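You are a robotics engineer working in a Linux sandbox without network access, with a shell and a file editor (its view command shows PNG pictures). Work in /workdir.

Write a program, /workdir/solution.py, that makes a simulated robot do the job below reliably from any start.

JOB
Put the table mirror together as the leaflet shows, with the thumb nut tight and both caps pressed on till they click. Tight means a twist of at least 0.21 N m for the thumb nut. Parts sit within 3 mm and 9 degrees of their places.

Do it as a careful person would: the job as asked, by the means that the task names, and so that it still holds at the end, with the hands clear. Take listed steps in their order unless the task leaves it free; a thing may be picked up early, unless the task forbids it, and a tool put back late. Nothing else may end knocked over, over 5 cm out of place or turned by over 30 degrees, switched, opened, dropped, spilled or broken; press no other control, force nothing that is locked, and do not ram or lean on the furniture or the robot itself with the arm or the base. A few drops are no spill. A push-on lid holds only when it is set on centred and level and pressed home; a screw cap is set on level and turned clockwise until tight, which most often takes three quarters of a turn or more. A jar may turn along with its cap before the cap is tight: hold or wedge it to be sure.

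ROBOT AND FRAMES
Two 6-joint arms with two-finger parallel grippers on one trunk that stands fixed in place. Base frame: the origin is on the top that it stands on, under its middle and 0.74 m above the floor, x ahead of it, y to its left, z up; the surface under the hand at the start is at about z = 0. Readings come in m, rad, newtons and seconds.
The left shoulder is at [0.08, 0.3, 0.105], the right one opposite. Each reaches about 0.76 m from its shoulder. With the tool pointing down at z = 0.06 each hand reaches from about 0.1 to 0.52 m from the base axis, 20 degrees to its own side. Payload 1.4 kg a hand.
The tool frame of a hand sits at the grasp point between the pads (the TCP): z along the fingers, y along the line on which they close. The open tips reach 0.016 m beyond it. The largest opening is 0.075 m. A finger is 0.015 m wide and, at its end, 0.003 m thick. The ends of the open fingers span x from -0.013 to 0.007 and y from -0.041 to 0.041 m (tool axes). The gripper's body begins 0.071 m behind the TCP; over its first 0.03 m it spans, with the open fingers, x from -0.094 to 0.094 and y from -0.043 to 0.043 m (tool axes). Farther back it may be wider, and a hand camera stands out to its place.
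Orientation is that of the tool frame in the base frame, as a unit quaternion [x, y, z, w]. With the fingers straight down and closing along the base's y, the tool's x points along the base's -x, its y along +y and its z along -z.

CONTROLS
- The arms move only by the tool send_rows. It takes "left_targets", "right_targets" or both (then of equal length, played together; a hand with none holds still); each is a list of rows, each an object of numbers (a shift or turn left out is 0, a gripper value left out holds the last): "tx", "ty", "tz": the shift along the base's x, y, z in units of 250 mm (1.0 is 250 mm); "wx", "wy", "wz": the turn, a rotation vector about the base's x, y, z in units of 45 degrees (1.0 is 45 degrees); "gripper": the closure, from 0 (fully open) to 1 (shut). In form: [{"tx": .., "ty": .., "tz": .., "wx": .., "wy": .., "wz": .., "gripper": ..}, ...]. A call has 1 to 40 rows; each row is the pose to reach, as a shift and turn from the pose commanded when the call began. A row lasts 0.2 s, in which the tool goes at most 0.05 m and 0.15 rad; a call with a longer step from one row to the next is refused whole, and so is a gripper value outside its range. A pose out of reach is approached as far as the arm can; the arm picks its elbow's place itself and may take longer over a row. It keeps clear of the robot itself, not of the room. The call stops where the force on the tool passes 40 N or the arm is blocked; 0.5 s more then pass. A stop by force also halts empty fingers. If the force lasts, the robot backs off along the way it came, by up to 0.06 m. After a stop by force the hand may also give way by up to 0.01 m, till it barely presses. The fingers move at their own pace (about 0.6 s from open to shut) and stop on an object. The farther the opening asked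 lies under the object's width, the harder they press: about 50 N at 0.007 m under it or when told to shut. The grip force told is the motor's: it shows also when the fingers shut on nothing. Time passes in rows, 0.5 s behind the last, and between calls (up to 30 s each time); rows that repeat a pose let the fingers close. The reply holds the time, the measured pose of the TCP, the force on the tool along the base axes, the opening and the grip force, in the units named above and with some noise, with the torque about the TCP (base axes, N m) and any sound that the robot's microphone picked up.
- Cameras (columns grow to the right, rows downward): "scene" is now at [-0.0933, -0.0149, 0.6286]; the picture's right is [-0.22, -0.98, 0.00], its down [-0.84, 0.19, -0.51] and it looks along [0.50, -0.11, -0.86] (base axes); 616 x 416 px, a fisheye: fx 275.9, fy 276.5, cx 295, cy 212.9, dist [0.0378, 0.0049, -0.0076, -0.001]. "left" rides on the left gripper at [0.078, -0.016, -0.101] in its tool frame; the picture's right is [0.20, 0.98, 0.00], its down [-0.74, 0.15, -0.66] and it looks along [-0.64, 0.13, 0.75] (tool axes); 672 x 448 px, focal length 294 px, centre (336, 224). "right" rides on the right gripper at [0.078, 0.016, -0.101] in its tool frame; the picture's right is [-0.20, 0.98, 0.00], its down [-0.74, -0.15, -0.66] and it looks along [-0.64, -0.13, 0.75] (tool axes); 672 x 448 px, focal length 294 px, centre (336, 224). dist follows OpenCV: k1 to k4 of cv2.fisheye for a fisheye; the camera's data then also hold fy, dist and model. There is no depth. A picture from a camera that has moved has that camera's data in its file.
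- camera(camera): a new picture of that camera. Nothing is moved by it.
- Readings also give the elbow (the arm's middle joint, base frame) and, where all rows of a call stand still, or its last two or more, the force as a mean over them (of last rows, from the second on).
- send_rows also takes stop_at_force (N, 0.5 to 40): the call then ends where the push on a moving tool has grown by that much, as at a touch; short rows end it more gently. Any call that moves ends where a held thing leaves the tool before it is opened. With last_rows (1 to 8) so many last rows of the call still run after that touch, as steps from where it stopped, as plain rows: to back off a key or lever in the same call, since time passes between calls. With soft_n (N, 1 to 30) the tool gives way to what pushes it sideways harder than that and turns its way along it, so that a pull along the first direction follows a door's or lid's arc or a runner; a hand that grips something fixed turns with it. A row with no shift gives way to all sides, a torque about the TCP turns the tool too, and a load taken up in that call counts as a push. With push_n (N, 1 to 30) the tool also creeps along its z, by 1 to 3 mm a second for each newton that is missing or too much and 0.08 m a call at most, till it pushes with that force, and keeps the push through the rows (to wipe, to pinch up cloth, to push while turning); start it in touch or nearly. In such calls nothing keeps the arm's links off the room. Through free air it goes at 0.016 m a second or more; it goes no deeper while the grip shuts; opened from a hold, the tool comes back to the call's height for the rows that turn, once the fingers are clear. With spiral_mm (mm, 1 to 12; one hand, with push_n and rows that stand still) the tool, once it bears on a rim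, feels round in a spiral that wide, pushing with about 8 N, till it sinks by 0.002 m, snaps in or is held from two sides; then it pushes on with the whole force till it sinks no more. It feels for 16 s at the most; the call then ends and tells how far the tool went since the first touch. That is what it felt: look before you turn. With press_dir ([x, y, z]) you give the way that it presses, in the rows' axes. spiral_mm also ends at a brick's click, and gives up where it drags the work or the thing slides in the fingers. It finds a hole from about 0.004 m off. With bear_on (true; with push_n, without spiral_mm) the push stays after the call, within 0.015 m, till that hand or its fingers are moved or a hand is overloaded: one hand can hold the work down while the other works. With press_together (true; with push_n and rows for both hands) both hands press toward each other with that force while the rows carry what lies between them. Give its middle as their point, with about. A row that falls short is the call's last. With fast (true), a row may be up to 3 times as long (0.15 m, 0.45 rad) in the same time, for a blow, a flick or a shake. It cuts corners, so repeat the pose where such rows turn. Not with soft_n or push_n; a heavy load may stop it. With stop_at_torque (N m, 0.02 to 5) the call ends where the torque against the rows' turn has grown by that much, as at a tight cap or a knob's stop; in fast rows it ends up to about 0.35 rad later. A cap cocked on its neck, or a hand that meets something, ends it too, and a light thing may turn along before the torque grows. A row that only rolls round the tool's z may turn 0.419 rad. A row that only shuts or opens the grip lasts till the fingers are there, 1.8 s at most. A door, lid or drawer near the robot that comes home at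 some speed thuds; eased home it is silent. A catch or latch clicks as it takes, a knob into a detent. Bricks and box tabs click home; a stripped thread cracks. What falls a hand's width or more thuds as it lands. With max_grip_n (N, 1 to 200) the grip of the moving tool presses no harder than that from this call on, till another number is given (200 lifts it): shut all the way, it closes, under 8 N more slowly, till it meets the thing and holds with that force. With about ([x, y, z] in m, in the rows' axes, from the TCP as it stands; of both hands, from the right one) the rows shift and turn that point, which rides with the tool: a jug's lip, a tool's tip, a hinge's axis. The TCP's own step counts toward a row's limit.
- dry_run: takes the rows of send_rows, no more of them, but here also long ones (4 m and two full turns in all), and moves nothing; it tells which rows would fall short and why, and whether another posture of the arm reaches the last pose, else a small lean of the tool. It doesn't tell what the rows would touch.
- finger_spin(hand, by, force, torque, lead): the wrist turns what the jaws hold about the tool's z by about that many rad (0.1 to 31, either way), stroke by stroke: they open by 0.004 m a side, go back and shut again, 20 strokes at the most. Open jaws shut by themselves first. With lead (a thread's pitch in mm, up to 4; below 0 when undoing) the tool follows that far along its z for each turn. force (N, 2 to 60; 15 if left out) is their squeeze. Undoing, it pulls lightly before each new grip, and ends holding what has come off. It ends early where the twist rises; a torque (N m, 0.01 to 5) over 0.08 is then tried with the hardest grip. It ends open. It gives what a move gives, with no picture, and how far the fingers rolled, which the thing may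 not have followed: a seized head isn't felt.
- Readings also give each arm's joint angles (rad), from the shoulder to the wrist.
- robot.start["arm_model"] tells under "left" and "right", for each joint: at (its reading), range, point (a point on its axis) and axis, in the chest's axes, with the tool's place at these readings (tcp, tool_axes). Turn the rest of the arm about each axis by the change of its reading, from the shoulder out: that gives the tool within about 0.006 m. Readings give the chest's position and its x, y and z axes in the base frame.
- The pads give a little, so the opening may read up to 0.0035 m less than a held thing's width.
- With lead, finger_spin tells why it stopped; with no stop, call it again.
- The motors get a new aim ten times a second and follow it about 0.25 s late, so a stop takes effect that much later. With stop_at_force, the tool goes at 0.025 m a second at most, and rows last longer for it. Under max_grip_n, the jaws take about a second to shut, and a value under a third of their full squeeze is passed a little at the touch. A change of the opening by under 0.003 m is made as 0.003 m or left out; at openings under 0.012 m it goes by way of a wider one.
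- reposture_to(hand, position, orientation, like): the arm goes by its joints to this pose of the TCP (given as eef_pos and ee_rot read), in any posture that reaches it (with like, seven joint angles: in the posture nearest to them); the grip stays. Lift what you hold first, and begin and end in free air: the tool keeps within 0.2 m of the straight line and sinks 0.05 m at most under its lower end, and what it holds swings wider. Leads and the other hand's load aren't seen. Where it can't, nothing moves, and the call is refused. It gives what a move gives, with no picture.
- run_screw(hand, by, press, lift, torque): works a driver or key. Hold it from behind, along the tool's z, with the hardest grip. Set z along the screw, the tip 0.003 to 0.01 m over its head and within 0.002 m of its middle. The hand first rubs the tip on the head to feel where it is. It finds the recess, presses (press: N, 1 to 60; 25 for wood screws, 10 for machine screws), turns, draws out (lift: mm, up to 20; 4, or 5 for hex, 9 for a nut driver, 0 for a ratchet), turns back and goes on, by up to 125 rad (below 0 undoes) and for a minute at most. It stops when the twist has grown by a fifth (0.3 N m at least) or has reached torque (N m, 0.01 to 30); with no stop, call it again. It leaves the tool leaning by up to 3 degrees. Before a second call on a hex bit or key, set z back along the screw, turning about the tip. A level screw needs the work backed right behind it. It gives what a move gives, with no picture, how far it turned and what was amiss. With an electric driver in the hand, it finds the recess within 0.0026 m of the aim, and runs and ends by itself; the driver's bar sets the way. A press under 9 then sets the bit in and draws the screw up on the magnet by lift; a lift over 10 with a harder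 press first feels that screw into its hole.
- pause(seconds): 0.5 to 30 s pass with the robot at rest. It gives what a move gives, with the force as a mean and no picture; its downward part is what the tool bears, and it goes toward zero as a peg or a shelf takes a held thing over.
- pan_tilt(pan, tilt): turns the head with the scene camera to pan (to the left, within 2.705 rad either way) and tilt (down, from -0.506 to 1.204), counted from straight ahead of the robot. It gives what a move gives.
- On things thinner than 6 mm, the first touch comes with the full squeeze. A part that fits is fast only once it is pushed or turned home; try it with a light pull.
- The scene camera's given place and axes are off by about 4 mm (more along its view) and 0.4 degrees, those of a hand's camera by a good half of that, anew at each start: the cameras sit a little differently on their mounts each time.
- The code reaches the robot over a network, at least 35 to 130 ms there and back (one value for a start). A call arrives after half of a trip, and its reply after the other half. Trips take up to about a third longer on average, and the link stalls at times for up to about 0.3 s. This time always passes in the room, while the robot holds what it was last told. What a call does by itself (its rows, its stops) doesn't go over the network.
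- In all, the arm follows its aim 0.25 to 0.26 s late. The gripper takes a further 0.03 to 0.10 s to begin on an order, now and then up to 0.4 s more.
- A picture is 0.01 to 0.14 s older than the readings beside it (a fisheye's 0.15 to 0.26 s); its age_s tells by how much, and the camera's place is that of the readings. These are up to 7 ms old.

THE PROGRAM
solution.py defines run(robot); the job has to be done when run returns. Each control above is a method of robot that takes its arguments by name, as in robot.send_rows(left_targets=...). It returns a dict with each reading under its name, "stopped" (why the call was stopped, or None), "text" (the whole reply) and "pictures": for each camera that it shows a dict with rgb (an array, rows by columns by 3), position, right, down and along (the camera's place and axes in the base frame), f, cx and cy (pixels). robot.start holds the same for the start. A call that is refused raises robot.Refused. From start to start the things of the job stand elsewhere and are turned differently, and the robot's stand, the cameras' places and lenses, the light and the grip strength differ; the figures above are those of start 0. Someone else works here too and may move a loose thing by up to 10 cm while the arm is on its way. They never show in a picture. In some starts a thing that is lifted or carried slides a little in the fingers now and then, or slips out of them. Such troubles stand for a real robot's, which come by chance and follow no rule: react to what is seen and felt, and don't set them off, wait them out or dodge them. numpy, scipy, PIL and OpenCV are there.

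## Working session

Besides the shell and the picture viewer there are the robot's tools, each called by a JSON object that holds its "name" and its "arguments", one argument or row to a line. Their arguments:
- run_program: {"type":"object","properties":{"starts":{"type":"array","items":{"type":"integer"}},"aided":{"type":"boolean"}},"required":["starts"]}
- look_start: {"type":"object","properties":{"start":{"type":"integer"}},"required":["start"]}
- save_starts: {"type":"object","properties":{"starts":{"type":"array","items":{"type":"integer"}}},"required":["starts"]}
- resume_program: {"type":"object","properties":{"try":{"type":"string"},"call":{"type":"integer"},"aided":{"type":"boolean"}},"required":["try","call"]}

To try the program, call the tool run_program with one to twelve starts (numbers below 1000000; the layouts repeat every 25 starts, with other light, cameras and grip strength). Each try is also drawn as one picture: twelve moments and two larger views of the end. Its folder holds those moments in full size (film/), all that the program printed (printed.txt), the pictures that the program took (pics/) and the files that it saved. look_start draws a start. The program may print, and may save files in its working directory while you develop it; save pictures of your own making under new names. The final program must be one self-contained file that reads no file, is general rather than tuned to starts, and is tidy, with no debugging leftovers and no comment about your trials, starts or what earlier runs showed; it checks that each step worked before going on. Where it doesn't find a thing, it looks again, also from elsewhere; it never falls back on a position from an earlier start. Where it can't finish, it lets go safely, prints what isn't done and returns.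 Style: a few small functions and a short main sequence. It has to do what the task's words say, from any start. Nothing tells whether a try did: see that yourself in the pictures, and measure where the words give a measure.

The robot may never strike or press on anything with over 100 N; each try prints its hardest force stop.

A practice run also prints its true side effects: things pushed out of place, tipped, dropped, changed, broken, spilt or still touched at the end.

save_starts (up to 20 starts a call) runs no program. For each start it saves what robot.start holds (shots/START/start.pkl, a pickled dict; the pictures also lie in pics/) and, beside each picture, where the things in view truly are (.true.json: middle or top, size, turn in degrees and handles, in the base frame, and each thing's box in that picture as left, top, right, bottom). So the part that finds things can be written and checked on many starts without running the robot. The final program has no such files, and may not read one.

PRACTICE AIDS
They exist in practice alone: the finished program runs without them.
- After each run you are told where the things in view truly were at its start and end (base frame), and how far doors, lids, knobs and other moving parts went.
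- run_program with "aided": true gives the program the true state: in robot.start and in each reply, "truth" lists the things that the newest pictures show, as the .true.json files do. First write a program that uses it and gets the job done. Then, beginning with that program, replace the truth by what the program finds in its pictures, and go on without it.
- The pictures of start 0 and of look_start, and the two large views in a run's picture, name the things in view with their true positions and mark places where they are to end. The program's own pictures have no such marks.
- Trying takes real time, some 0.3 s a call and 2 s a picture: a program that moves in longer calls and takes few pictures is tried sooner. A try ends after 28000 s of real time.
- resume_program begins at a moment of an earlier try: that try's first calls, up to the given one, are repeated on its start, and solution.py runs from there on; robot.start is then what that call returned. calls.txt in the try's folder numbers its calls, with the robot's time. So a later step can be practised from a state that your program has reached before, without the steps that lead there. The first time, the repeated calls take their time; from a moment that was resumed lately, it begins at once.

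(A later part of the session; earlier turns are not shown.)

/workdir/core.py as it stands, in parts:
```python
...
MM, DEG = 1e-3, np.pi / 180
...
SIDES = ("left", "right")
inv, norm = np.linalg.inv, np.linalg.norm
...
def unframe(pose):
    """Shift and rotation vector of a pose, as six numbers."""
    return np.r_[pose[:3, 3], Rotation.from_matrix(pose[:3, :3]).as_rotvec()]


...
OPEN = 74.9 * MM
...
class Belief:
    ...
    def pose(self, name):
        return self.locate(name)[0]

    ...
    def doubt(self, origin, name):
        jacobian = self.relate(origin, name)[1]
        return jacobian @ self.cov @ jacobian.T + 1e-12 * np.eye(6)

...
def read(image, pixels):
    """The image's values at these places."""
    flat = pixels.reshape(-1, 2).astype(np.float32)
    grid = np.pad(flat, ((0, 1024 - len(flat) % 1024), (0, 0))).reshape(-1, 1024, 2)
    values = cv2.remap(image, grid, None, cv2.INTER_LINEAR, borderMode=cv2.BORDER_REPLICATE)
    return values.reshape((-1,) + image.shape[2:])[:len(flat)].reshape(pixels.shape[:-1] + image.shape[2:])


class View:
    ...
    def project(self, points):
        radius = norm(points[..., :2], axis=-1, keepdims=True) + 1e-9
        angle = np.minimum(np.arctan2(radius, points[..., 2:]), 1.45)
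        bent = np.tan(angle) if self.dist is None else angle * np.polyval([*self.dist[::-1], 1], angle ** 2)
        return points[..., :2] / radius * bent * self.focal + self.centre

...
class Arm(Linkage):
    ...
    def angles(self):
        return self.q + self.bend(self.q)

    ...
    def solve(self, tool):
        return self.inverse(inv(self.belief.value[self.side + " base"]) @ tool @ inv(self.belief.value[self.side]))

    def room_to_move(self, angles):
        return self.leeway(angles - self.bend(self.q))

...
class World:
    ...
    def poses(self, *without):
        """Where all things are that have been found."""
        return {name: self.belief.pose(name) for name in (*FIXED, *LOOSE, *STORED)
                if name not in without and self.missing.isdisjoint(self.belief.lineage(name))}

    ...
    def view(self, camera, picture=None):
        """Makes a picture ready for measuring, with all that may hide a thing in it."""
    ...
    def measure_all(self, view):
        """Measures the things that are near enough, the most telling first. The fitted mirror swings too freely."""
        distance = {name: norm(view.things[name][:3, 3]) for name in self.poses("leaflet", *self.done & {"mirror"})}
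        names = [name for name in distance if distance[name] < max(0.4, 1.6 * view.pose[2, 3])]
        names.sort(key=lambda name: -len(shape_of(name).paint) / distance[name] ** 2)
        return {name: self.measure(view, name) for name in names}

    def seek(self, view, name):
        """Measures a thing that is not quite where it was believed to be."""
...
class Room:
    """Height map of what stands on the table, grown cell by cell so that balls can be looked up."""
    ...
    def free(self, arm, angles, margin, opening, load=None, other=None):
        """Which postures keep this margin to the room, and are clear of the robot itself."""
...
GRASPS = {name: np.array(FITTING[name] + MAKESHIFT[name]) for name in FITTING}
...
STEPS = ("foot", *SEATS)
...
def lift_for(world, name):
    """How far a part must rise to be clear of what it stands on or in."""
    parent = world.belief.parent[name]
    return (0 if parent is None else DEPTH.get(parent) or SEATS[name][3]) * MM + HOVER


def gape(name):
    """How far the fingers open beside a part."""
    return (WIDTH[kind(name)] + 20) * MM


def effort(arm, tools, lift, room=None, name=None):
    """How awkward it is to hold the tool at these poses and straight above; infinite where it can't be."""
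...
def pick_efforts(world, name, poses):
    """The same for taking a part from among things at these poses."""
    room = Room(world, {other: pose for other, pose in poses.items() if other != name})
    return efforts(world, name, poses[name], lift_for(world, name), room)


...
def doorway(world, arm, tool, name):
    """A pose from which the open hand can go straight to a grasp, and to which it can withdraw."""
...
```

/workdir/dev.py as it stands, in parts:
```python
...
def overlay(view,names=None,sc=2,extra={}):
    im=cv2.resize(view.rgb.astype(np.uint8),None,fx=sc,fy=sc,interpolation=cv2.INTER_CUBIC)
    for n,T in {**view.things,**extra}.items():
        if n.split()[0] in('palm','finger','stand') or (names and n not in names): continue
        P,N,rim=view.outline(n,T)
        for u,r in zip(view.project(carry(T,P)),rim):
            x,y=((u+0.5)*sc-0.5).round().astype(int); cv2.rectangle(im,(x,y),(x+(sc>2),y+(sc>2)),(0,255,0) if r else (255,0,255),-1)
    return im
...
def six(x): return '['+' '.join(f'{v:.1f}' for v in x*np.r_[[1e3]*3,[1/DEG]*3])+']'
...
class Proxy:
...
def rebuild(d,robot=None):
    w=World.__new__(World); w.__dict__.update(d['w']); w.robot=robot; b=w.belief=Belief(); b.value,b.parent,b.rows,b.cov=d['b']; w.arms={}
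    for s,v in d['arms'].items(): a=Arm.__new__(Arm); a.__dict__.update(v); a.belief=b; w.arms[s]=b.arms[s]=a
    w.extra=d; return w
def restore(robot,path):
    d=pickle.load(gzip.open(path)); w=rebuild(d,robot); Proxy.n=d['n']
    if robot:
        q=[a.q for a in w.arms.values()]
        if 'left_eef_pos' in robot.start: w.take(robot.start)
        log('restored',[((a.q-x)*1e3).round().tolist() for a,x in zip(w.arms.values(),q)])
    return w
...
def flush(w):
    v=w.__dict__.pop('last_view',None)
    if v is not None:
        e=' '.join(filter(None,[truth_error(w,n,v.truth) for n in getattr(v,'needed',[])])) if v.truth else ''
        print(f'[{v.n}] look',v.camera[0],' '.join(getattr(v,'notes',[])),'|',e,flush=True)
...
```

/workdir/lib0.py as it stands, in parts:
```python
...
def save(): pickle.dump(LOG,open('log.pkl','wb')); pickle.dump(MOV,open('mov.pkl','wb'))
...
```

{"name": "run_program", "arguments": {
  "starts": [112,114,101,103]
}}

```text
start 112: the program ran to its end; ended at 435 s after 176 calls; force stops 0; side effects: none; picture: runs/026_start112/film.png
truly, at the start (base frame, m): mirror foot middle [0.433, -0.322, 0.044], turned 78.0 degrees; cream column middle [0.122, -0.021, 0.025], turned 166.0 degrees; crossbar middle [0.386, 0.059, 0.016], turned -62.0 degrees; forked post middle [0.243, 0.105, 0.059], turned -45.0 degrees; forked post middle [0.289, 0.059, 0.059], turned -45.0 degrees; round mirror middle [0.591, -0.243, 0.08], turned -45.0 degrees; thumb nut middle [0.63, -0.192, 0.008], turned -99.0 degrees; post cap middle [0.457, -0.163, 0.009], turned 144.0 degrees; post cap middle [0.313, -0.084, 0.009], turned 10.0 degrees; leaflet middle [0.577, 0.097, 0.133], turned -45.0 degrees
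truly, at the end (base frame, m): mirror foot middle [0.12, 0.079, 0.044], turned -119.0 degrees; cream column middle [0.121, 0.079, 0.041], turned 162.0 degrees; crossbar middle [0.12, 0.078, 0.082], turned -120.0 degrees; forked post middle [0.243, 0.105, 0.059], turned -45.0 degrees; forked post middle [0.289, 0.059, 0.059], turned -45.0 degrees; round mirror middle [0.591, -0.243, 0.08], turned -45.0 degrees; thumb nut middle [0.183, -0.255, 0.008], turned 60.0 degrees; post cap middle [0.457, -0.163, 0.009], turned 144.0 degrees; post cap middle [0.313, -0.084, 0.009], turned 10.0 degrees; leaflet middle [0.577, 0.097, 0.133], turned -45.0 degrees
o 69/111 cro 78/92 hol 85/92 pos1 74/74 pos2 80/128 col 77/80 !nut 2/105 p0.3 !nut 13/100 p0.3 !nut 33/93 p0.3 !nut 59/61 p0.2 | 
[151] guess r nut 0.98 [ 0.08 -0.  ] up-0
[151] look r foo 89/168 hol 86/82 pos1 87/136 !cro 57/109 p0.9 pos2 83/133 !nut 35/61 p0.1 !nut 33/93 p0.3 | 
[153] guess r nut 0.85 [0.09 0.  ] up0
[153] look r foo 67/117 !cro 46/88 p0.9 hol 79/78 pos1 63/152 pos2 69/99 col 86/37 !nut 22/70 p0.1 cap1 73/76 !nut 4/68 p0.0 | 
[155] guess r nut 0.88 [0.08 0.  ] up0
[155] look r foo 88/241 !cro 58/110 p0.9 hol 87/79 pos1 88/88 pos2 87/145 col 89/67 !nut 23/70 p0.1 !nut 33/88 p0.2 | 
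[157] guess r nut 0.83 [0.08 0.01] up0
[157] look r !foo 62/70 p0.9 cro 88/101 col 79/57 !nut 19/91 p0.1 !nut 15/75 p0.2 | 
[159] guess r nut 0.81 [0.08 0.01] up0
[159] look r foo 82/187 cro 74/109 col 71/80 !nut 27/82 p0.2 !nut 27/58 p0.2 | 
[161] guess r nut 1.03 [ 0.09 -0.07] up-0
[161] look r foo 85/214 cro 67/104 hol 89/75 pos2 83/85 col 77/71 !nut 17/62 p0.1 !nut 13/73 p0.1 | 
[164] guess r nut 0.94 [0.09 0.27] up-0
[164] look r foo 92/185 cro 78/164 !nut 0/69 p0.1 cap1 84/78 !nut 43/29 p0.9 | 
[166] guess r nut 1.02 [0.1  0.28] up0
[166] look r cro 73/140 foo 98/110 !nut 20/32 p1.0 | 
[169] look l  | 
[171] TROUBLE a part is out of reach @ _run_module_as_main>_run_code>run>assemble>fit_part>fetch>pick>choice
setback: a part is out of reach
[171] CHECKPOINT nut 454s
[172] look s foo 89/58 cro 66/67 !rac 59/114 p0.8 hol 83/19 mir 94/80 | 
[172] TROUBLE a part is out of reach @ _run_module_as_main>_run_code>run>assemble>fit_part>fetch>pick>choice
setback: a part is out of reach
[172] CHECKPOINT nut 456s
[173] look s foo 89/58 cro 69/67 !rac 57/114 p0.8 hol 84/19 mir 94/80 | 
[173] TROUBLE a part is out of reach @ _run_module_as_main>_run_code>run>assemble>fit_part>fetch>pick>choice
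setback: a part is out of reach
[173] CHECKPOINT nut 457s
[174] look s foo 90/58 cro 70/67 !rac 58/114 p0.8 hol 80/19 mir 93/80 | 
[174] TROUBLE a part is out of reach @ _run_module_as_main>_run_code>run>assemble>fit_part>fetch>pick>choice
setback: a part is out of reach
[174] CHECKPOINT nut 458s
[175] look s foo 91/59 cro 69/67 !rac 58/114 p0.8 hol 81/19 mir 93/80 | 
[175] TROUBLE a part is out of reach @ _run_module_as_main>_run_code>run>assemble>fit_part>fetch>pick>choice
setback: a part is out of reach
not done: nut, post 1, post 2, mirror, cap 1, cap 2
[176] end 463s cpu 125 {'pan_tilt': 1, 'n pan_tilt': 1, 'send_rows': 253, 'n send_rows': 114, 'camera': 62, 'n camera': 61}

start 114: the program ran to its end; ended at 847 s after 427 calls; force stops 0; side effects: none; picture: runs/026_start114/film.png
truly, at the start (base frame, m): mirror foot middle [0.38, -0.141, 0.044], turned 89.0 degrees; cream column middle [0.203, -0.088, 0.025], turned -103.0 degrees; crossbar middle [0.216, 0.032, 0.016], turned -36.0 degrees; forked post middle [0.278, 0.07, 0.059], turned -45.0 degrees; forked post middle [0.325, 0.023, 0.059], turned -45.0 degrees; round mirror middle [0.626, -0.279, 0.08], turned -45.0 degrees; thumb nut middle [0.486, -0.252, 0.008], turned 161.0 degrees; post cap middle [0.416, -0.291, 0.009], turned -132.0 degrees; post cap middle [0.719, -0.267, 0.009], turned 65.0 degrees; leaflet middle [0.573, 0.101, 0.133], turned -47.0 degrees
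truly, at the end (base frame, m): mirror foot middle [0.11, -0.062, 0.044], turned -98.0 degrees; cream column middle [0.11, -0.062, 0.041], turned -107.0 degrees; crossbar middle [0.11, -0.062, 0.082], turned -99.0 degrees; forked post middle [0.122, 0.017, 0.127], turned -99.0 degrees; forked post middle [0.098, -0.141, 0.127], turned -98.0 degrees; round mirror middle [0.11, -0.061, 0.162], turned 81.0 degrees; thumb nut middle [0.11, -0.062, 0.083], turned 58.0 degrees; post cap middle [0.098, -0.141, 0.179], turned -98.0 degrees; post cap middle [0.122, 0.017, 0.179], turned 170.0 degrees; leaflet middle [0.573, 0.101, 0.133], turned -47.0 degrees
cro 90/105 hol 83/54 !cap2 47/121 p0.6 !cap2 46/126 p0.6 !cap2 45/91 p0.6 | 
[359] look r foo 99/149 cro 88/169 pos1 91/90 hol 83/116 nut 74/61 | 
[360] guess s cap 2 0.43 [-0.05  0.34] up1
[360] look s foo 85/63 !cro 56/95 p0.9 !pos2 55/34 p0.9 hol 70/89 cap1 71/50 | 
[362] guess r cap 2 0.63 [ 0.13 -0.5 ] up-0
[362] look r  | 
[363] guess s cap 2 0.83 [ 0.72 -0.27] up-1
[363] look s foo 86/63 !cro 55/95 p0.9 !pos2 45/34 p0.9 rac 72/143 hol 73/92 cap1 74/50 cap2 76/31 | 
[365] guess r cap 2 1.13 [ 0.72 -0.27] up1
[365] look r rac 94/141 !cap2 39/105 p0.8 cap2 90/98 | 
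[365] choice right 54 13.1
[367] look r rac 85/63 cap2 89/122 | 
[369] look r rac 88/59 cap2 90/124 | 
[371] look r rac 86/77 cap2 82/19 | 
[373] look r rac 90/74 cap2 86/139 | 
[376] steered right [-1.4 1.5 -0.7 -0.5 0.0 0.2] 4 calls
[376] at cap 2 pitch 45 roll 13 up -0.7
[379] look r rac 87/78 cap2 80/138 | 
[379] in hand cap 2 [1.4 0.7 -5.6 -0.1 2.5 16.0] w21.6
[379] halfway [180.0 -241.7 3.0 -11.8 -11.8 -89.4] [180.0 -240.0 0.0 -0.0 -0.0 -90.0]
[382] look r pos1 87/16 foo 84/127 cro 70/110 cap2 81/141 col 78/69 | 
[384] look r foo 87/125 cro 81/141 cap2 83/140 col 68/79 | 
[384] steered cap 2 [-1.0 0.4 -0.5 -0.1 0.1 0.2] 3 calls
[387] lowered cap 2 [1.1 0.1 4.7 0.3 -0.6 0.4]
[390] look r foo 87/128 cro 79/63 cap2 81/162 col 84/41 | 
[390] released cap 2 None [-2.9 1.6 0.0 0.0 -0.0 -0.7]
[390] choice right 1 2.4
[392] look r foo 88/111 cro 78/23 cap2 89/155 | 
[394] look r foo 89/113 cro 80/36 cap2 87/151 | 
[396] look r foo 87/113 cro 82/31 cap2 87/151 | 
[398] look r foo 83/98 cap2 87/166 | 
[398] steered right [1.1 0.1 -0.6 -0.0 0.2 -0.0] 1 calls
[398] at cap 2 pitch 22 roll 0 up -0.9
[401] look r !pos1 66/29 p1.0 foo 78/118 cro 75/103 cap2 87/108 col 88/48 | 
[401] in hand cap 2 [-1.4 -0.0 0.2 0.1 0.4 -0.0] w21.6
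[403] look r cro 91/18 pos2 72/172 cap2 92/106 hol 89/145 | 
[406] look r pos2 83/56 cap2 85/59 hol 90/98 | 
[408] steered cap 2 [0.4 -0.8 1.1 -0.0 0.2 0.4] 6 calls
[412] lowered cap 2 [-0.8 1.5 0.8 0.0 0.8 -0.7]
[415] look r pos2 91/88 hol 94/100 cap2 93/137 | 
[415] released cap 2 post 2 [-1.0 -0.5 -0.5 0.4 -0.3 -0.7]
[415] choice right 49 0.7
[417] look r !pos2 0/53 p1.0 cap2 89/110 | 
[419] look r !pos2 3/58 p1.0 cap2 88/96 | 
[419] steered right [-0.1 0.2 -0.1 0.5 -0.2 0.0] 3 calls
[423] send_rows  heard: snap
done: cap 2
the mirror is assembled
[427] end 987s cpu 110 {'pan_tilt': 1, 'n pan_tilt': 1, 'send_rows': 752, 'n send_rows': 308, 'camera': 102, 'n camera': 118}

start 101: the program ran to its end; ended at 654 s after 306 calls; force stops 0; side effects: none; picture: runs/026_start101/film.png
truly, at the start (base frame, m): mirror foot middle [0.294, -0.17, 0.044], turned -162.0 degrees; cream column middle [0.106, 0.026, 0.025], turned 3.0 degrees; crossbar middle [0.342, 0.057, 0.016], turned -43.0 degrees; forked post middle [0.172, 0.105, 0.059], turned -45.0 degrees; forked post middle [0.218, 0.059, 0.059], turned -45.0 degrees; round mirror middle [0.52, -0.243, 0.08], turned -45.0 degrees; thumb nut middle [0.236, -0.054, 0.008], turned 114.0 degrees; post cap middle [0.126, -0.183, 0.009], turned 119.0 degrees; post cap middle [0.466, -0.1, 0.009], turned -129.0 degrees; leaflet middle [0.561, 0.031, 0.133], turned -46.0 degrees
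truly, at the end (base frame, m): mirror foot middle [0.293, -0.169, 0.044], turned -166.0 degrees; cream column middle [0.293, -0.169, 0.041], turned -69.0 degrees; crossbar middle [0.293, -0.169, 0.082], turned 19.0 degrees; forked post middle [0.217, -0.196, 0.127], turned -161.0 degrees; forked post middle [0.369, -0.142, 0.127], turned -161.0 degrees; round mirror middle [0.292, -0.169, 0.162], turned 20.0 degrees; thumb nut middle [0.293, -0.169, 0.083], turned -85.0 degrees; post cap middle [0.126, -0.183, 0.009], turned 119.0 degrees; post cap middle [0.466, -0.1, 0.009], turned -129.0 degrees
88/102 pos1 68/109 nut 95/58 cap2 73/31 | 
[287] look r mir 78/105 pos2 80/42 foo 99/38 cro 92/107 pos1 77/87 nut 86/65 cap2 72/29 | 
[289] steered mirror [-0.0 0.0 -0.3 -0.1 0.1 0.3] 6 calls
[294] lowered mirror [-2.0 -1.3 3.9 0.1 -1.1 -0.4]
[297] look r pos2 74/94 foo 99/57 mir 78/160 cro 93/111 !pos1 46/106 p0.9 nut 81/44 cap2 85/28 | 
[297] released mirror crossbar [0.1 0.3 -0.5 0.3 0.2 0.6]
done: mirror
[297] CHECKPOINT cap 1 755s
[298] look s foo 79/63 hol 77/114 !pos2 53/42 p0.9 !cro 62/72 p0.9 pos1 73/27 col 84/19 !cap1 64/48 p0.6 cap2 82/29 | 
[300] look r pos2 87/118 foo 89/194 cro 84/86 hol 78/87 pos1 77/70 col 92/43 cap1 83/106 nut 83/44 | 
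[300] choice right 0 3.2
[300] TROUBLE the right arm is at the end of its reach @ le_as_main>_run_code>run>assemble>fit_part>fetch>pick>reach_for>approach>travel>rise>glide
setback: the right arm is at the end of its reach
[300] CHECKPOINT cap 1 764s
[301] look s !rac 57/38 p1.0 hol 77/115 | 
[301] choice right 0 3.2
[301] TROUBLE the right arm is at the end of its reach @ le_as_main>_run_code>run>assemble>fit_part>fetch>pick>reach_for>approach>travel>rise>glide
setback: the right arm is at the end of its reach
[301] CHECKPOINT cap 1 772s
[302] look s !rac 52/38 p1.0 hol 78/115 | 
[302] choice right 0 3.2
[302] TROUBLE the right arm is at the end of its reach @ le_as_main>_run_code>run>assemble>fit_part>fetch>pick>reach_for>approach>travel>rise>glide
setback: the right arm is at the end of its reach
[302] CHECKPOINT cap 1 780s
[303] look s !rac 56/39 p1.0 hol 76/115 | 
[303] choice right 0 3.2
[303] TROUBLE the right arm is at the end of its reach @ le_as_main>_run_code>run>assemble>fit_part>fetch>pick>reach_for>approach>travel>rise>glide
setback: the right arm is at the end of its reach
[303] CHECKPOINT cap 1 787s
[304] look s !rac 55/39 p1.0 hol 75/115 | 
[304] choice right 0 3.2
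[304] TROUBLE the right arm is at the end of its reach @ le_as_main>_run_code>run>assemble>fit_part>fetch>pick>reach_for>approach>travel>rise>glide
setback: the right arm is at the end of its reach
[304] CHECKPOINT cap 1 794s
[305] look s !rac 52/38 p1.0 hol 76/115 | 
[305] choice right 0 3.2
[305] TROUBLE the right arm is at the end of its reach @ le_as_main>_run_code>run>assemble>fit_part>fetch>pick>reach_for>approach>travel>rise>glide
setback: the right arm is at the end of its reach
not done: cap 1, cap 2
[306] end 806s cpu 86 {'pan_tilt': 0, 'n pan_tilt': 1, 'send_rows': 613, 'n send_rows': 229, 'camera': 81, 'n camera': 76}

start 103: the program ran to its end; ended at 125 s after 40 calls; force stops 0; side effects: none; picture: runs/026_start103/film.png
truly, at the start (base frame, m): mirror foot middle [0.345, -0.085, 0.044], turned 178.0 degrees; cream column middle [0.247, -0.16, 0.025], turned 121.0 degrees; crossbar middle [0.082, -0.091, 0.016], turned -117.0 degrees; forked post middle [0.172, 0.105, 0.059], turned -45.0 degrees; forked post middle [0.218, 0.059, 0.059], turned -45.0 degrees; round mirror middle [0.52, -0.243, 0.08], turned -45.0 degrees; thumb nut middle [0.52, -0.142, 0.008], turned -158.0 degrees; post cap middle [0.266, -0.218, 0.009], turned 152.0 degrees; post cap middle [0.307, -0.262, 0.009], turned 76.0 degrees; leaflet middle [0.573, 0.022, 0.133], turned -51.0 degrees
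truly, at the end (base frame, m): mirror foot middle [0.345, -0.085, 0.044], turned 178.0 degrees; cream column middle [0.247, -0.16, 0.025], turned 121.0 degrees; crossbar middle [0.082, -0.091, 0.016], turned -117.0 degrees; forked post middle [0.172, 0.105, 0.059], turned -45.0 degrees; forked post middle [0.218, 0.059, 0.059], turned -45.0 degrees; round mirror middle [0.52, -0.243, 0.08], turned -45.0 degrees; thumb nut middle [0.52, -0.142, 0.008], turned -158.0 degrees; post cap middle [0.266, -0.218, 0.009], turned 152.0 degrees; post cap middle [0.307, -0.262, 0.009], turned 76.0 degrees
p1 89/90 | 
[24] look r rac 90/123 mir 93/94 cap1 77/49 nut 81/95 | 
[26] look r cro 68/136 hol 90/85 foo 89/161 pos2 84/132 pos1 87/68 col 87/91 | 
[26] TROUBLE no place on the table suits all steps @ _run_module_as_main>_run_code>run>assemble>place_foot>choose_site
setback: no place on the table suits all steps
[26] CHECKPOINT foot 86s
[27] look s !cro 53/130 p0.9 hol 94/79 !pos2 65/38 p0.9 !pos1 64/38 p1.0 cap2 76/39 !cap1 68/32 p0.5 | 
[29] look r rac 82/154 foo 94/181 cro 88/105 mir 89/132 col 83/84 cap1 70/96 cap2 81/109 nut 80/28 | 
[29] TROUBLE no place on the table suits all steps @ _run_module_as_main>_run_code>run>assemble>place_foot>choose_site
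setback: no place on the table suits all steps
[29] CHECKPOINT foot 103s
[30] look s foo 83/88 rac 77/56 !cro 49/131 p0.8 hol 90/92 pos2 70/38 !pos1 62/36 p1.0 col 93/38 !cap2 61/40 p0.5 !cap1 59/32 p0.5 nut 82/24 | 
[32] look r rac 90/155 foo 92/92 mir 96/115 col 73/137 cap1 88/133 cap2 91/122 | 
[32] TROUBLE no place on the table suits all steps @ _run_module_as_main>_run_code>run>assemble>place_foot>choose_site
setback: no place on the table suits all steps
[32] CHECKPOINT foot 116s
[33] look s foo 85/88 rac 70/122 !cro 49/131 p0.8 hol 88/92 !pos2 65/38 p0.9 !pos1 61/37 p1.0 mir 83/82 col 83/37 cap2 77/40 !cap1 65/32 p0.6 | 
[35] look r foo 78/100 col 97/119 cap2 79/92 cap1 86/89 nut 79/64 | 
[35] TROUBLE no place on the table suits all steps @ _run_module_as_main>_run_code>run>assemble>place_foot>choose_site
setback: no place on the table suits all steps
[35] CHECKPOINT foot 130s
[36] look s foo 88/88 rac 72/67 !cro 48/131 p0.8 hol 91/91 pos2 72/37 !pos1 62/36 p1.0 mir 93/54 col 84/37 !cap2 69/40 p0.5 !cap1 71/32 p0.5 | 
[38] look r rac 93/95 foo 94/93 cro 82/122 mir 90/116 col 78/115 cap1 86/103 cap2 89/138 | 
[38] TROUBLE no place on the table suits all steps @ _run_module_as_main>_run_code>run>assemble>place_foot>choose_site
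setback: no place on the table suits all steps
[38] CHECKPOINT foot 145s
[39] look s foo 85/88 !rac 63/89 p0.7 !cro 48/131 p0.8 hol 93/91 pos2 78/38 !pos1 63/36 p1.0 mir 89/82 col 88/37 cap2 79/40 cap1 73/32 nut 86/24 | 
[39] TROUBLE no place on the table suits all steps @ _run_module_as_main>_run_code>run>assemble>place_foot>choose_site
setback: no place on the table suits all steps
not done: foot, column, crossbar, nut, post 1, post 2, mirror, cap 1, cap 2
[40] end 159s cpu 67 {'pan_tilt': 1, 'n pan_tilt': 1, 'send_rows': 34, 'n send_rows': 22, 'camera': 33, 'n camera': 17}
```

```bash
cd /workdir; cut -c1-230 runs/026_start112/printed.txt | sed -n '/done: crossbar/,/^\[151\]/p'
```

```text
done: crossbar
[113] CHECKPOINT nut 266s
[114] look s foo 89/67 !cro 56/50 p0.8 rac 66/115 mir 92/78 cap1 70/38 !cap2 71/30 p0.6 | 
[117] look r rac 73/102 mir 86/64 cap2 82/127 !nut 59/42 p0.5 | 
[119] look r !rac 41/158 p0.7 mir 81/141 nut 69/68 | 
[119] choice right 51 11.0
[121] look r rac 71/80 nut 80/155 cap2 78/86 | 
[123] look r !rac 51/28 p1.0 nut 84/164 | 
[126] look r !rac 34/27 p1.0 nut 85/167 | 
[126] steered right [0.5 0.3 0.4 0.3 0.2 -0.5] 4 calls
[126] at nut pitch -30 roll 0 up -0.9
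[129] look r !rac 62/58 p0.9 !mir 57/57 p0.9 nut 83/117 | 
[129] in hand nut [-0.4 0.1 -0.4 0.0 -0.6 0.2] w28.3
[129] halfway [180.0 -260.0 0.0 0.0 0.0 0.0] [180.0 -260.0 0.0 0.0 0.0 0.0]
[132] look r nut 88/114 | 
[135] look r nut 92/115 | 
[135] steered nut [-0.7 0.2 -1.2 0.1 0.6 -0.3] 4 calls
[138] lowered nut [0.3 -1.6 4.7 -0.8 -1.1 -0.1]
[141] look r nut 76/120 | 
[141] released nut None [-0.4 1.9 0.0 -0.0 0.0 -0.3]
[141] choice right 0 1.4
[144] look r !nut 58/133 p0.5 cap1 77/27 cap2 87/76 !nut 62/136 p0.5 !nut 62/136 p0.5 | 
[144] TROUBLE the nut is not where it should be @ _run_module_as_main>_run_code>run>assemble>fit_part>fetch>pick>reach_for>look
setback: the nut is not where it should be
[144] CHECKPOINT nut 332s
[145] look s foo 96/91 cro 70/137 rac 70/115 hol 88/81 !pos2 68/41 p1.0 pos1 78/37 mir 93/79 !cap1 68/38 p0.6 cap2 72/30 | 
[147] look r cap1 90/120 nut 80/108 cap2 84/63 | 
[149] guess r nut 0.92 [0.31 0.03] up0
[149] look r foo 69/111 cro 78/92 hol 85/92 pos1 74/74 pos2 80/128 col 77/80 !nut 2/105 p0.3 !nut 13/100 p0.3 !nut 33/93 p0.3 !nut 59/61 p0.2 | 
[151] guess r nut 0.98 [ 0.08 -0.  ] up-0
```

View /workdir/runs/026_start112/film.png

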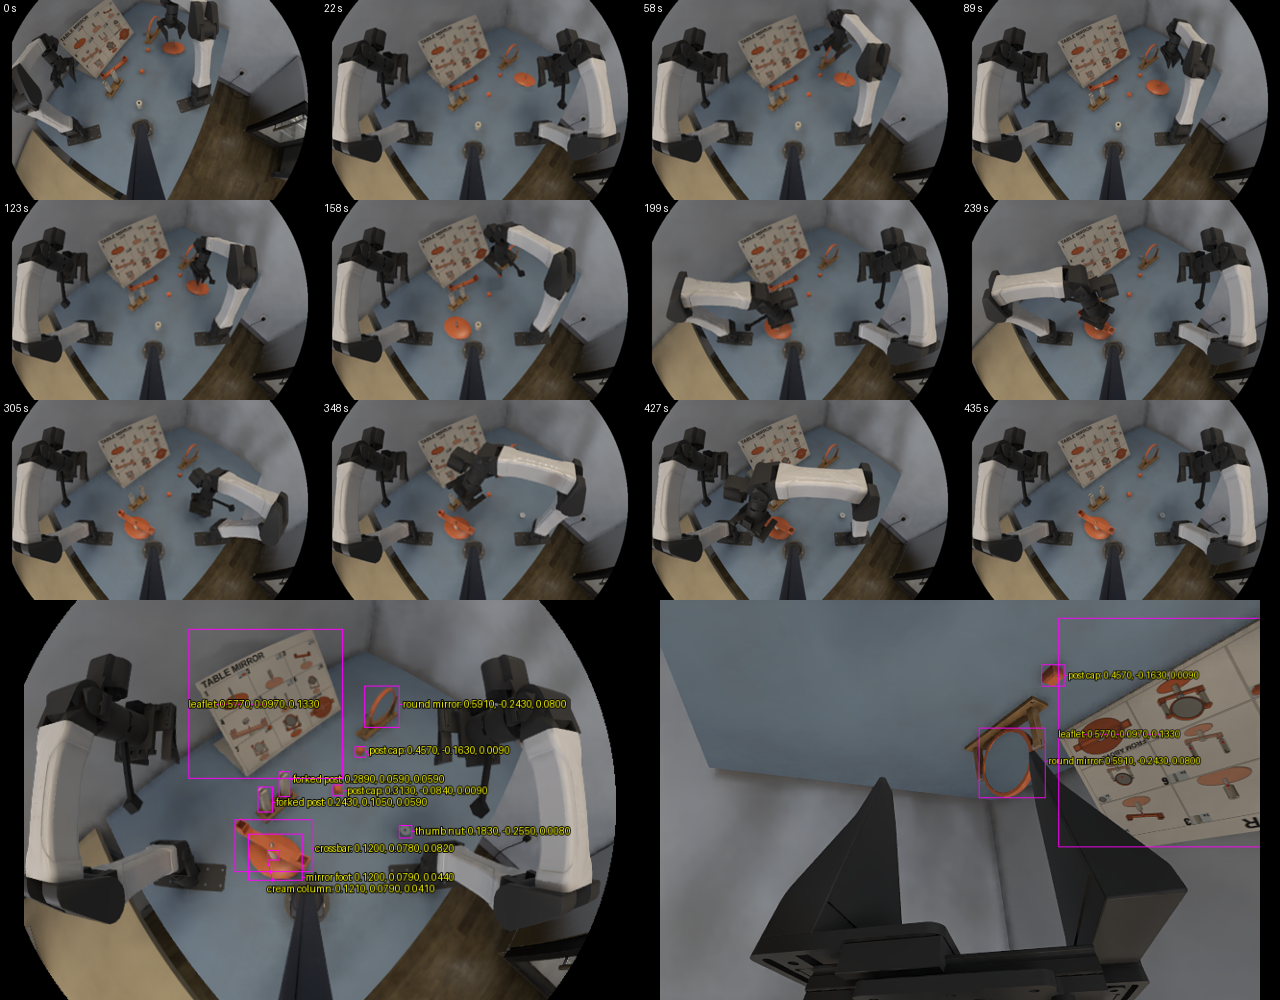

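```bash
cd /workdir && ls runs/026_start112 | head -30; ls runs/026_start112/pics | head -12; cat > rp.py <<'E'
"""replay helpers: load(run) -> dict n->state ; world_at(run,n) -> (w, view, pic)"""
import sys,json,glob,time
exec(open('/workdir/core.py').read()+open('/workdir/dev.py').read())
from PIL import Image
import functools
@functools.lru_cache(4)
def looks(run):
    out={}
    with open(f'/workdir/runs/{run}/looks.pkl','rb') as f:
        while True:
            try: p=f.tell(); d=pickle.load(f); out[d['n']]=p
            except EOFError: return out
def state_at(run,n):
    with open(f'/workdir/runs/{run}/looks.pkl','rb') as f: f.seek(looks(run)[n]); return pickle.load(f)
def picture(run,k):
    fs=[f for f in sorted(glob.glob(f'/workdir/runs/{run}/pics/*.png')) if not f.split('/')[-1].startswith('000_')]
    return pic_file(fs[k-1])
def pic_file(f):
    j=json.load(open(f[:-4]+'.json')); j['rgb']=np.array(Image.open(f).convert('RGB')); j['file']=f; return j
def fake_robot(run):
    class R:
        start={'pictures':{c:pic_file(f'/workdir/runs/{run}/pics/000_{c}.png') for c in('left','right','scene')}}
        class Refused(Exception): pass
    return R
def world_at(run,n):
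    d=state_at(run,n); w=rebuild(d,fake_robot(run)); pic=picture(run,d['pic']); Proxy.n=n; Proxy.truth=d['truth']
    return w,w.view(d['camera'],pic)
def crop(view,name,sc=5,half=45,names=None,extra={}):
    u=view.project(view.things[name][None,:3,3])[0].round().astype(int); im=overlay(view,names,sc,extra); raw=overlay(view,['x'],sc)
    def c(i): i=np.pad(i,((half*sc,)*2,(half*sc,)*2,(0,0))); x,y=np.clip(u,0,np.array(view.rgb.shape[1::-1])-1); return i[y*sc:(y+2*half)*sc,x*sc:(x+2*half)*sc]
    return np.vstack([c(raw),c(im)])
def show(ims,f='/tmp/a.png'): Image.fromarray(np.hstack(ims) if isinstance(ims,list) else ims).save(f)
E
cat > t_x.py <<'E'
from rp import *
run='026_start112'; ims=[]
for n in (141,144,147):
    w,v=world_at(run,n); print(six(unframe(w.belief.pose('nut'))),np.sqrt(np.diag(w.belief.doubt(v.camera,'nut')))*1e3); w.measure_all(v); flush(w); ims.append(crop(v,'nut'))
show(ims)
E
python t_x.py
```

```text
calls.txt
ck_017.pkl
ck_029.pkl
ck_058.pkl
ck_090.pkl
ck_113.pkl
ck_144.pkl
ck_171.pkl
ck_172.pkl
ck_173.pkl
ck_174.pkl
film
film.png
looks.pkl
pics
printed.txt
solution.py
000_left.json
000_left.png
000_right.json
000_right.png
000_scene.json
000_scene.png
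011_left.json
011_left.png
021_right.json
021_right.png
022_scene.json
022_scene.png
[180.0 -260.0 0.0 0.0 0.0 0.0] [ 3.22  3.22  0.59  2.86  2.99 52.49]
[141] look r nut 76/120 | 
[179.6 -258.1 0.0 -0.0 0.0 -0.3] [ 0.7   0.72  0.55  2.48  2.59 35.57]
[144] look r !nut 58/133 p0.5 cap1 77/27 cap2 87/76 | 
[179.4 -258.0 0.0 -0.0 0.0 -0.3] [ 0.88  0.72  0.58  2.53  2.84 35.58]
[147] look r cap1 90/120 nut 80/108 cap2 84/63 | 
```

View /tmp/a.png

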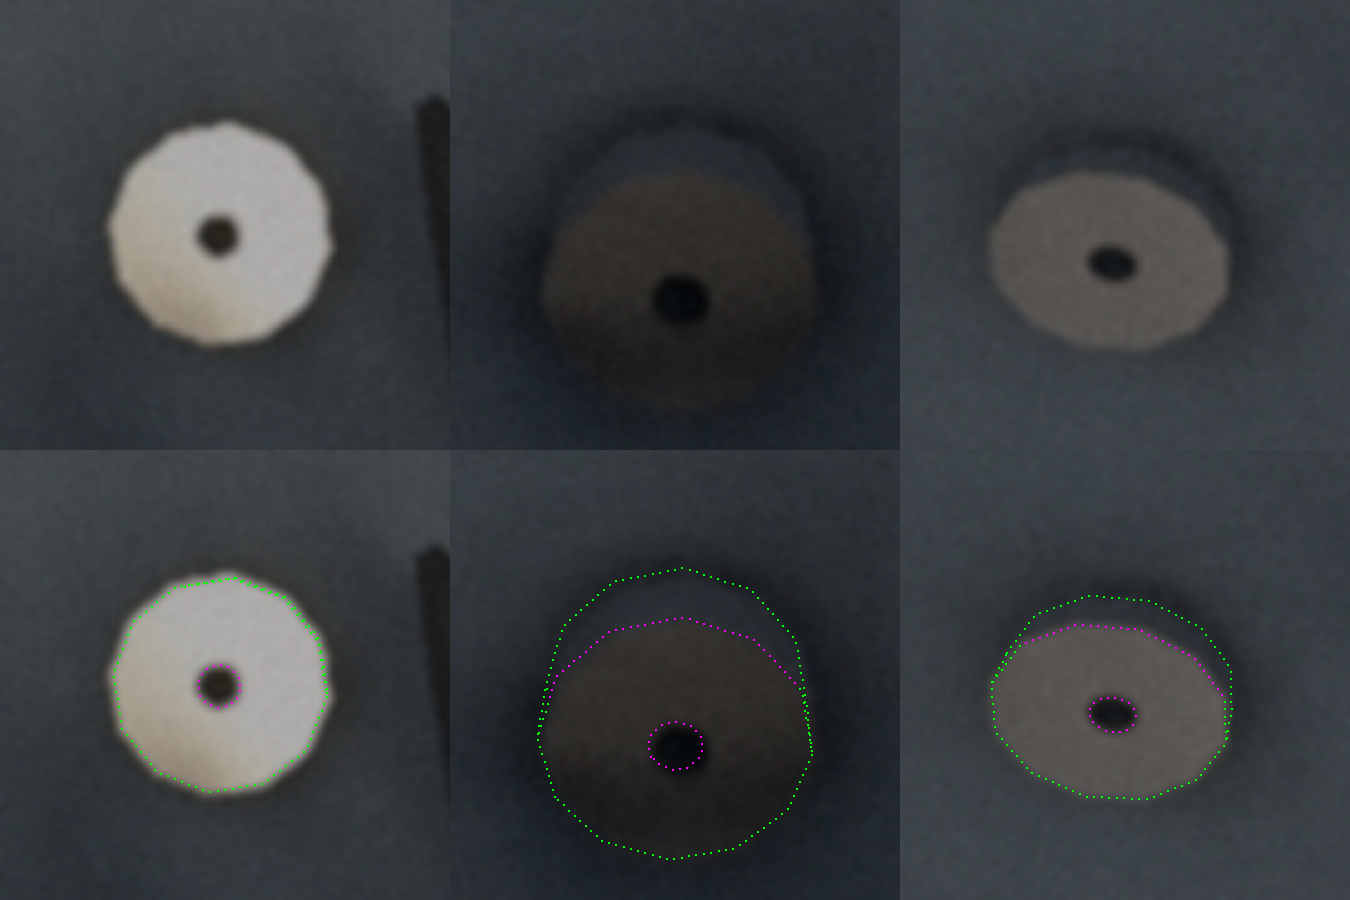

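```bash
cd /workdir && cat > t_x.py <<'E'
from rp import *
run='026_start103'
w=restore(None,f'runs/{run}/ck_026.pkl')
for n,p in w.poses().items(): print(n,six(unframe(p)))
for k,name in enumerate(STEPS):
    c=pick_efforts(w,name,w.poses(*STEPS[:k])); print(name,c.min(1), np.isfinite(c).sum(1))
for s in SIDES: print(s,w.belief.value[s+' offset']*1e3,six(unframe(w.belief.value[s+' base'])))
run='026_start101'
w=restore(None,f'runs/{run}/ck_300.pkl')
for n,p in w.poses().items(): print(n,six(unframe(p)))
arm=w.arms['right']; print(arm.angles(),arm.room_to_move(arm.angles()), w.belief.pose('right')[:3,3])
room=Room(w,w.poses())
print([room.free(arm,arm.angles()[None],m*MM,OPEN) for m in (0,5,14)])
c=pick_efforts(w,'cap 1',w.poses()); print(c[:,:7])
holds=GRASPS['cap'][0]; name='cap 1'
costs = effort(arm, w.belief.pose(name) @ holds, lift_for(w, name), Room(w, w.poses(name)), name); print(costs)
tool=w.belief.pose(name)@holds[costs.argmin()]; door=doorway(w,arm,tool,name); print(inv(tool)@door, arm.solve(tool),arm.solve(door))
print([room.free(arm,arm.solve(door)[None],m*MM,[OPEN,gape(name)]) for m in (0,2,5,14)])
E
python t_x.py; cut -c1-200 runs/026_start103/printed.txt | head -20
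```

```text
leaflet [581.3 28.5 0.0 0.0 0.0 -50.8]
rack [532.2 -236.9 -0.0 0.1 0.0 -44.4]
holder [201.5 85.6 -0.0 0.0 -0.0 -44.1]
foot [354.1 -79.5 0.0 -0.1 -0.1 -2.1]
crossbar [90.8 -88.7 0.0 -0.0 -0.0 63.3]
column [256.9 -156.0 0.0 0.0 -0.0 5.7]
cap 1 [318.5 -257.8 -0.0 0.0 0.0 -14.2]
cap 2 [276.4 -214.8 0.0 -0.0 0.0 -27.3]
nut [530.6 -135.6 -0.0 0.0 -0.0 -8.2]
post 1 [225.1 62.5 7.9 -0.2 -0.0 -44.0]
post 2 [177.8 108.5 7.9 -0.1 -0.2 -44.1]
mirror [531.9 -237.0 79.8 -0.1 0.5 -44.7]
foot [1.01 0.84] [18 27]
column [1.02 0.57] [4 4]
crossbar [0.8  0.52] [4 5]
nut [1.59 1.15] [13 30]
post 1 [0.67 0.85] [11 11]
post 2 [0.57 0.93] [12 10]
mirror [ inf 1.21] [0 5]
cap 1 [1.6  0.64] [1 7]
cap 2 [1.25 0.6 ] [3 7]
left [ 0. -0. -0.  0. -0. -0.] [-0.0 0.0 -0.0 0.0 -0.0 0.0]
right [ 18.95  18.62  -4.09 -83.41  20.41  29.28] [-5.6 -0.8 4.7 0.6 -1.4 0.3]
leaflet [569.7 28.6 0.0 -0.0 -0.1 -46.8]
rack [523.0 -247.2 0.1 -0.0 -0.0 -45.1]
holder [198.3 79.9 0.1 -0.0 0.0 -45.2]
foot [295.3 -171.6 0.0 -0.0 0.0 13.3]
crossbar [295.3 -171.6 66.2 -0.1 -0.1 19.2]
column [295.7 -171.6 16.0 -0.1 -0.0 12.7]
cap 1 [127.8 -184.9 0.0 0.0 -0.0 28.9]
cap 2 [468.4 -102.9 -0.1 -0.0 0.0 -39.2]
nut [295.5 -171.5 76.2 0.1 -0.8 4.6]
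post 1 [370.6 -145.2 76.6 -0.1 -0.6 18.5]
post 2 [219.8 -198.1 76.3 -0.1 -0.4 18.9]
mirror [294.8 -171.5 161.3 0.2 0.2 19.5]
[ 1.35 -0.33  1.87  1.48  1.47  0.28] 0.05591711067714367 [ 0.07 -0.13  0.18]
[array([ True]), array([ True]), array([ True])]
[[ inf  inf 2.13  inf  inf 1.25 2.37]
 [0.45 1.53  inf 0.79 1.    inf  inf]]
[ inf 0.45  inf  inf]
[[ 1.    0.   -0.    0.  ]
 [ 0.    1.   -0.    0.  ]
 [-0.   -0.    1.   -0.03]
 [ 0.    0.    0.    1.  ]] [ 1.02 -0.56  2.62  0.96  1.33 -1.04] [ 0.97 -0.6   2.52  1.11  1.32 -1.1 ]
[array([False]), array([False]), array([False]), array([False])]
[9] look l hant 89/199 | 
[17] look r hant 89/184 | 
[17] CHECKPOINT foot 16s
[18] guess s leaflet 1.28 [0.57 0.03] up1
[18] guess s foot 1.12 [ 0.35 -0.08] up1
[18] guess s rack 0.76 [ 0.53 -0.24] up1
[18] guess s holder 0.96 [0.2  0.09] up1
[18] guess s crossbar 1.05 [ 0.09 -0.09] up1
[18] guess s column 1.34 [ 0.25 -0.16] up1
[18] guess s cap 1 1.04 [ 0.31 -0.26] up1
[18] guess s cap 2 0.99 [ 0.27 -0.22] up1
[18] guess s nut 1.4 [ 0.52 -0.14] up1
[18] look s foo 94/87 rac 78/120 hol 91/87 !cro 49/137 p0.8 col 89/38 cap1 70/38 cap2 77/40 nut 82/24 | 
[19] look l  | 
[20] look r foo 99/44 | 
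[22] look r foo 82/114 hol 84/78 pos1 89/87 col 92/116 cap2 89/131 cap1 89/90 | 
[24] look r rac 90/123 mir 93/94 cap1 77/49 nut 81/95 | 
[26] look r cro 68/136 hol 90/85 foo 89/161 pos2 84/132 pos1 87/68 col 87/91 | 
[26] TROUBLE no place on the table suits all steps @ _run_module_as_main>_run_code>run>assemble>place_foot>choose_site
setback: no place on the table suits all steps
```

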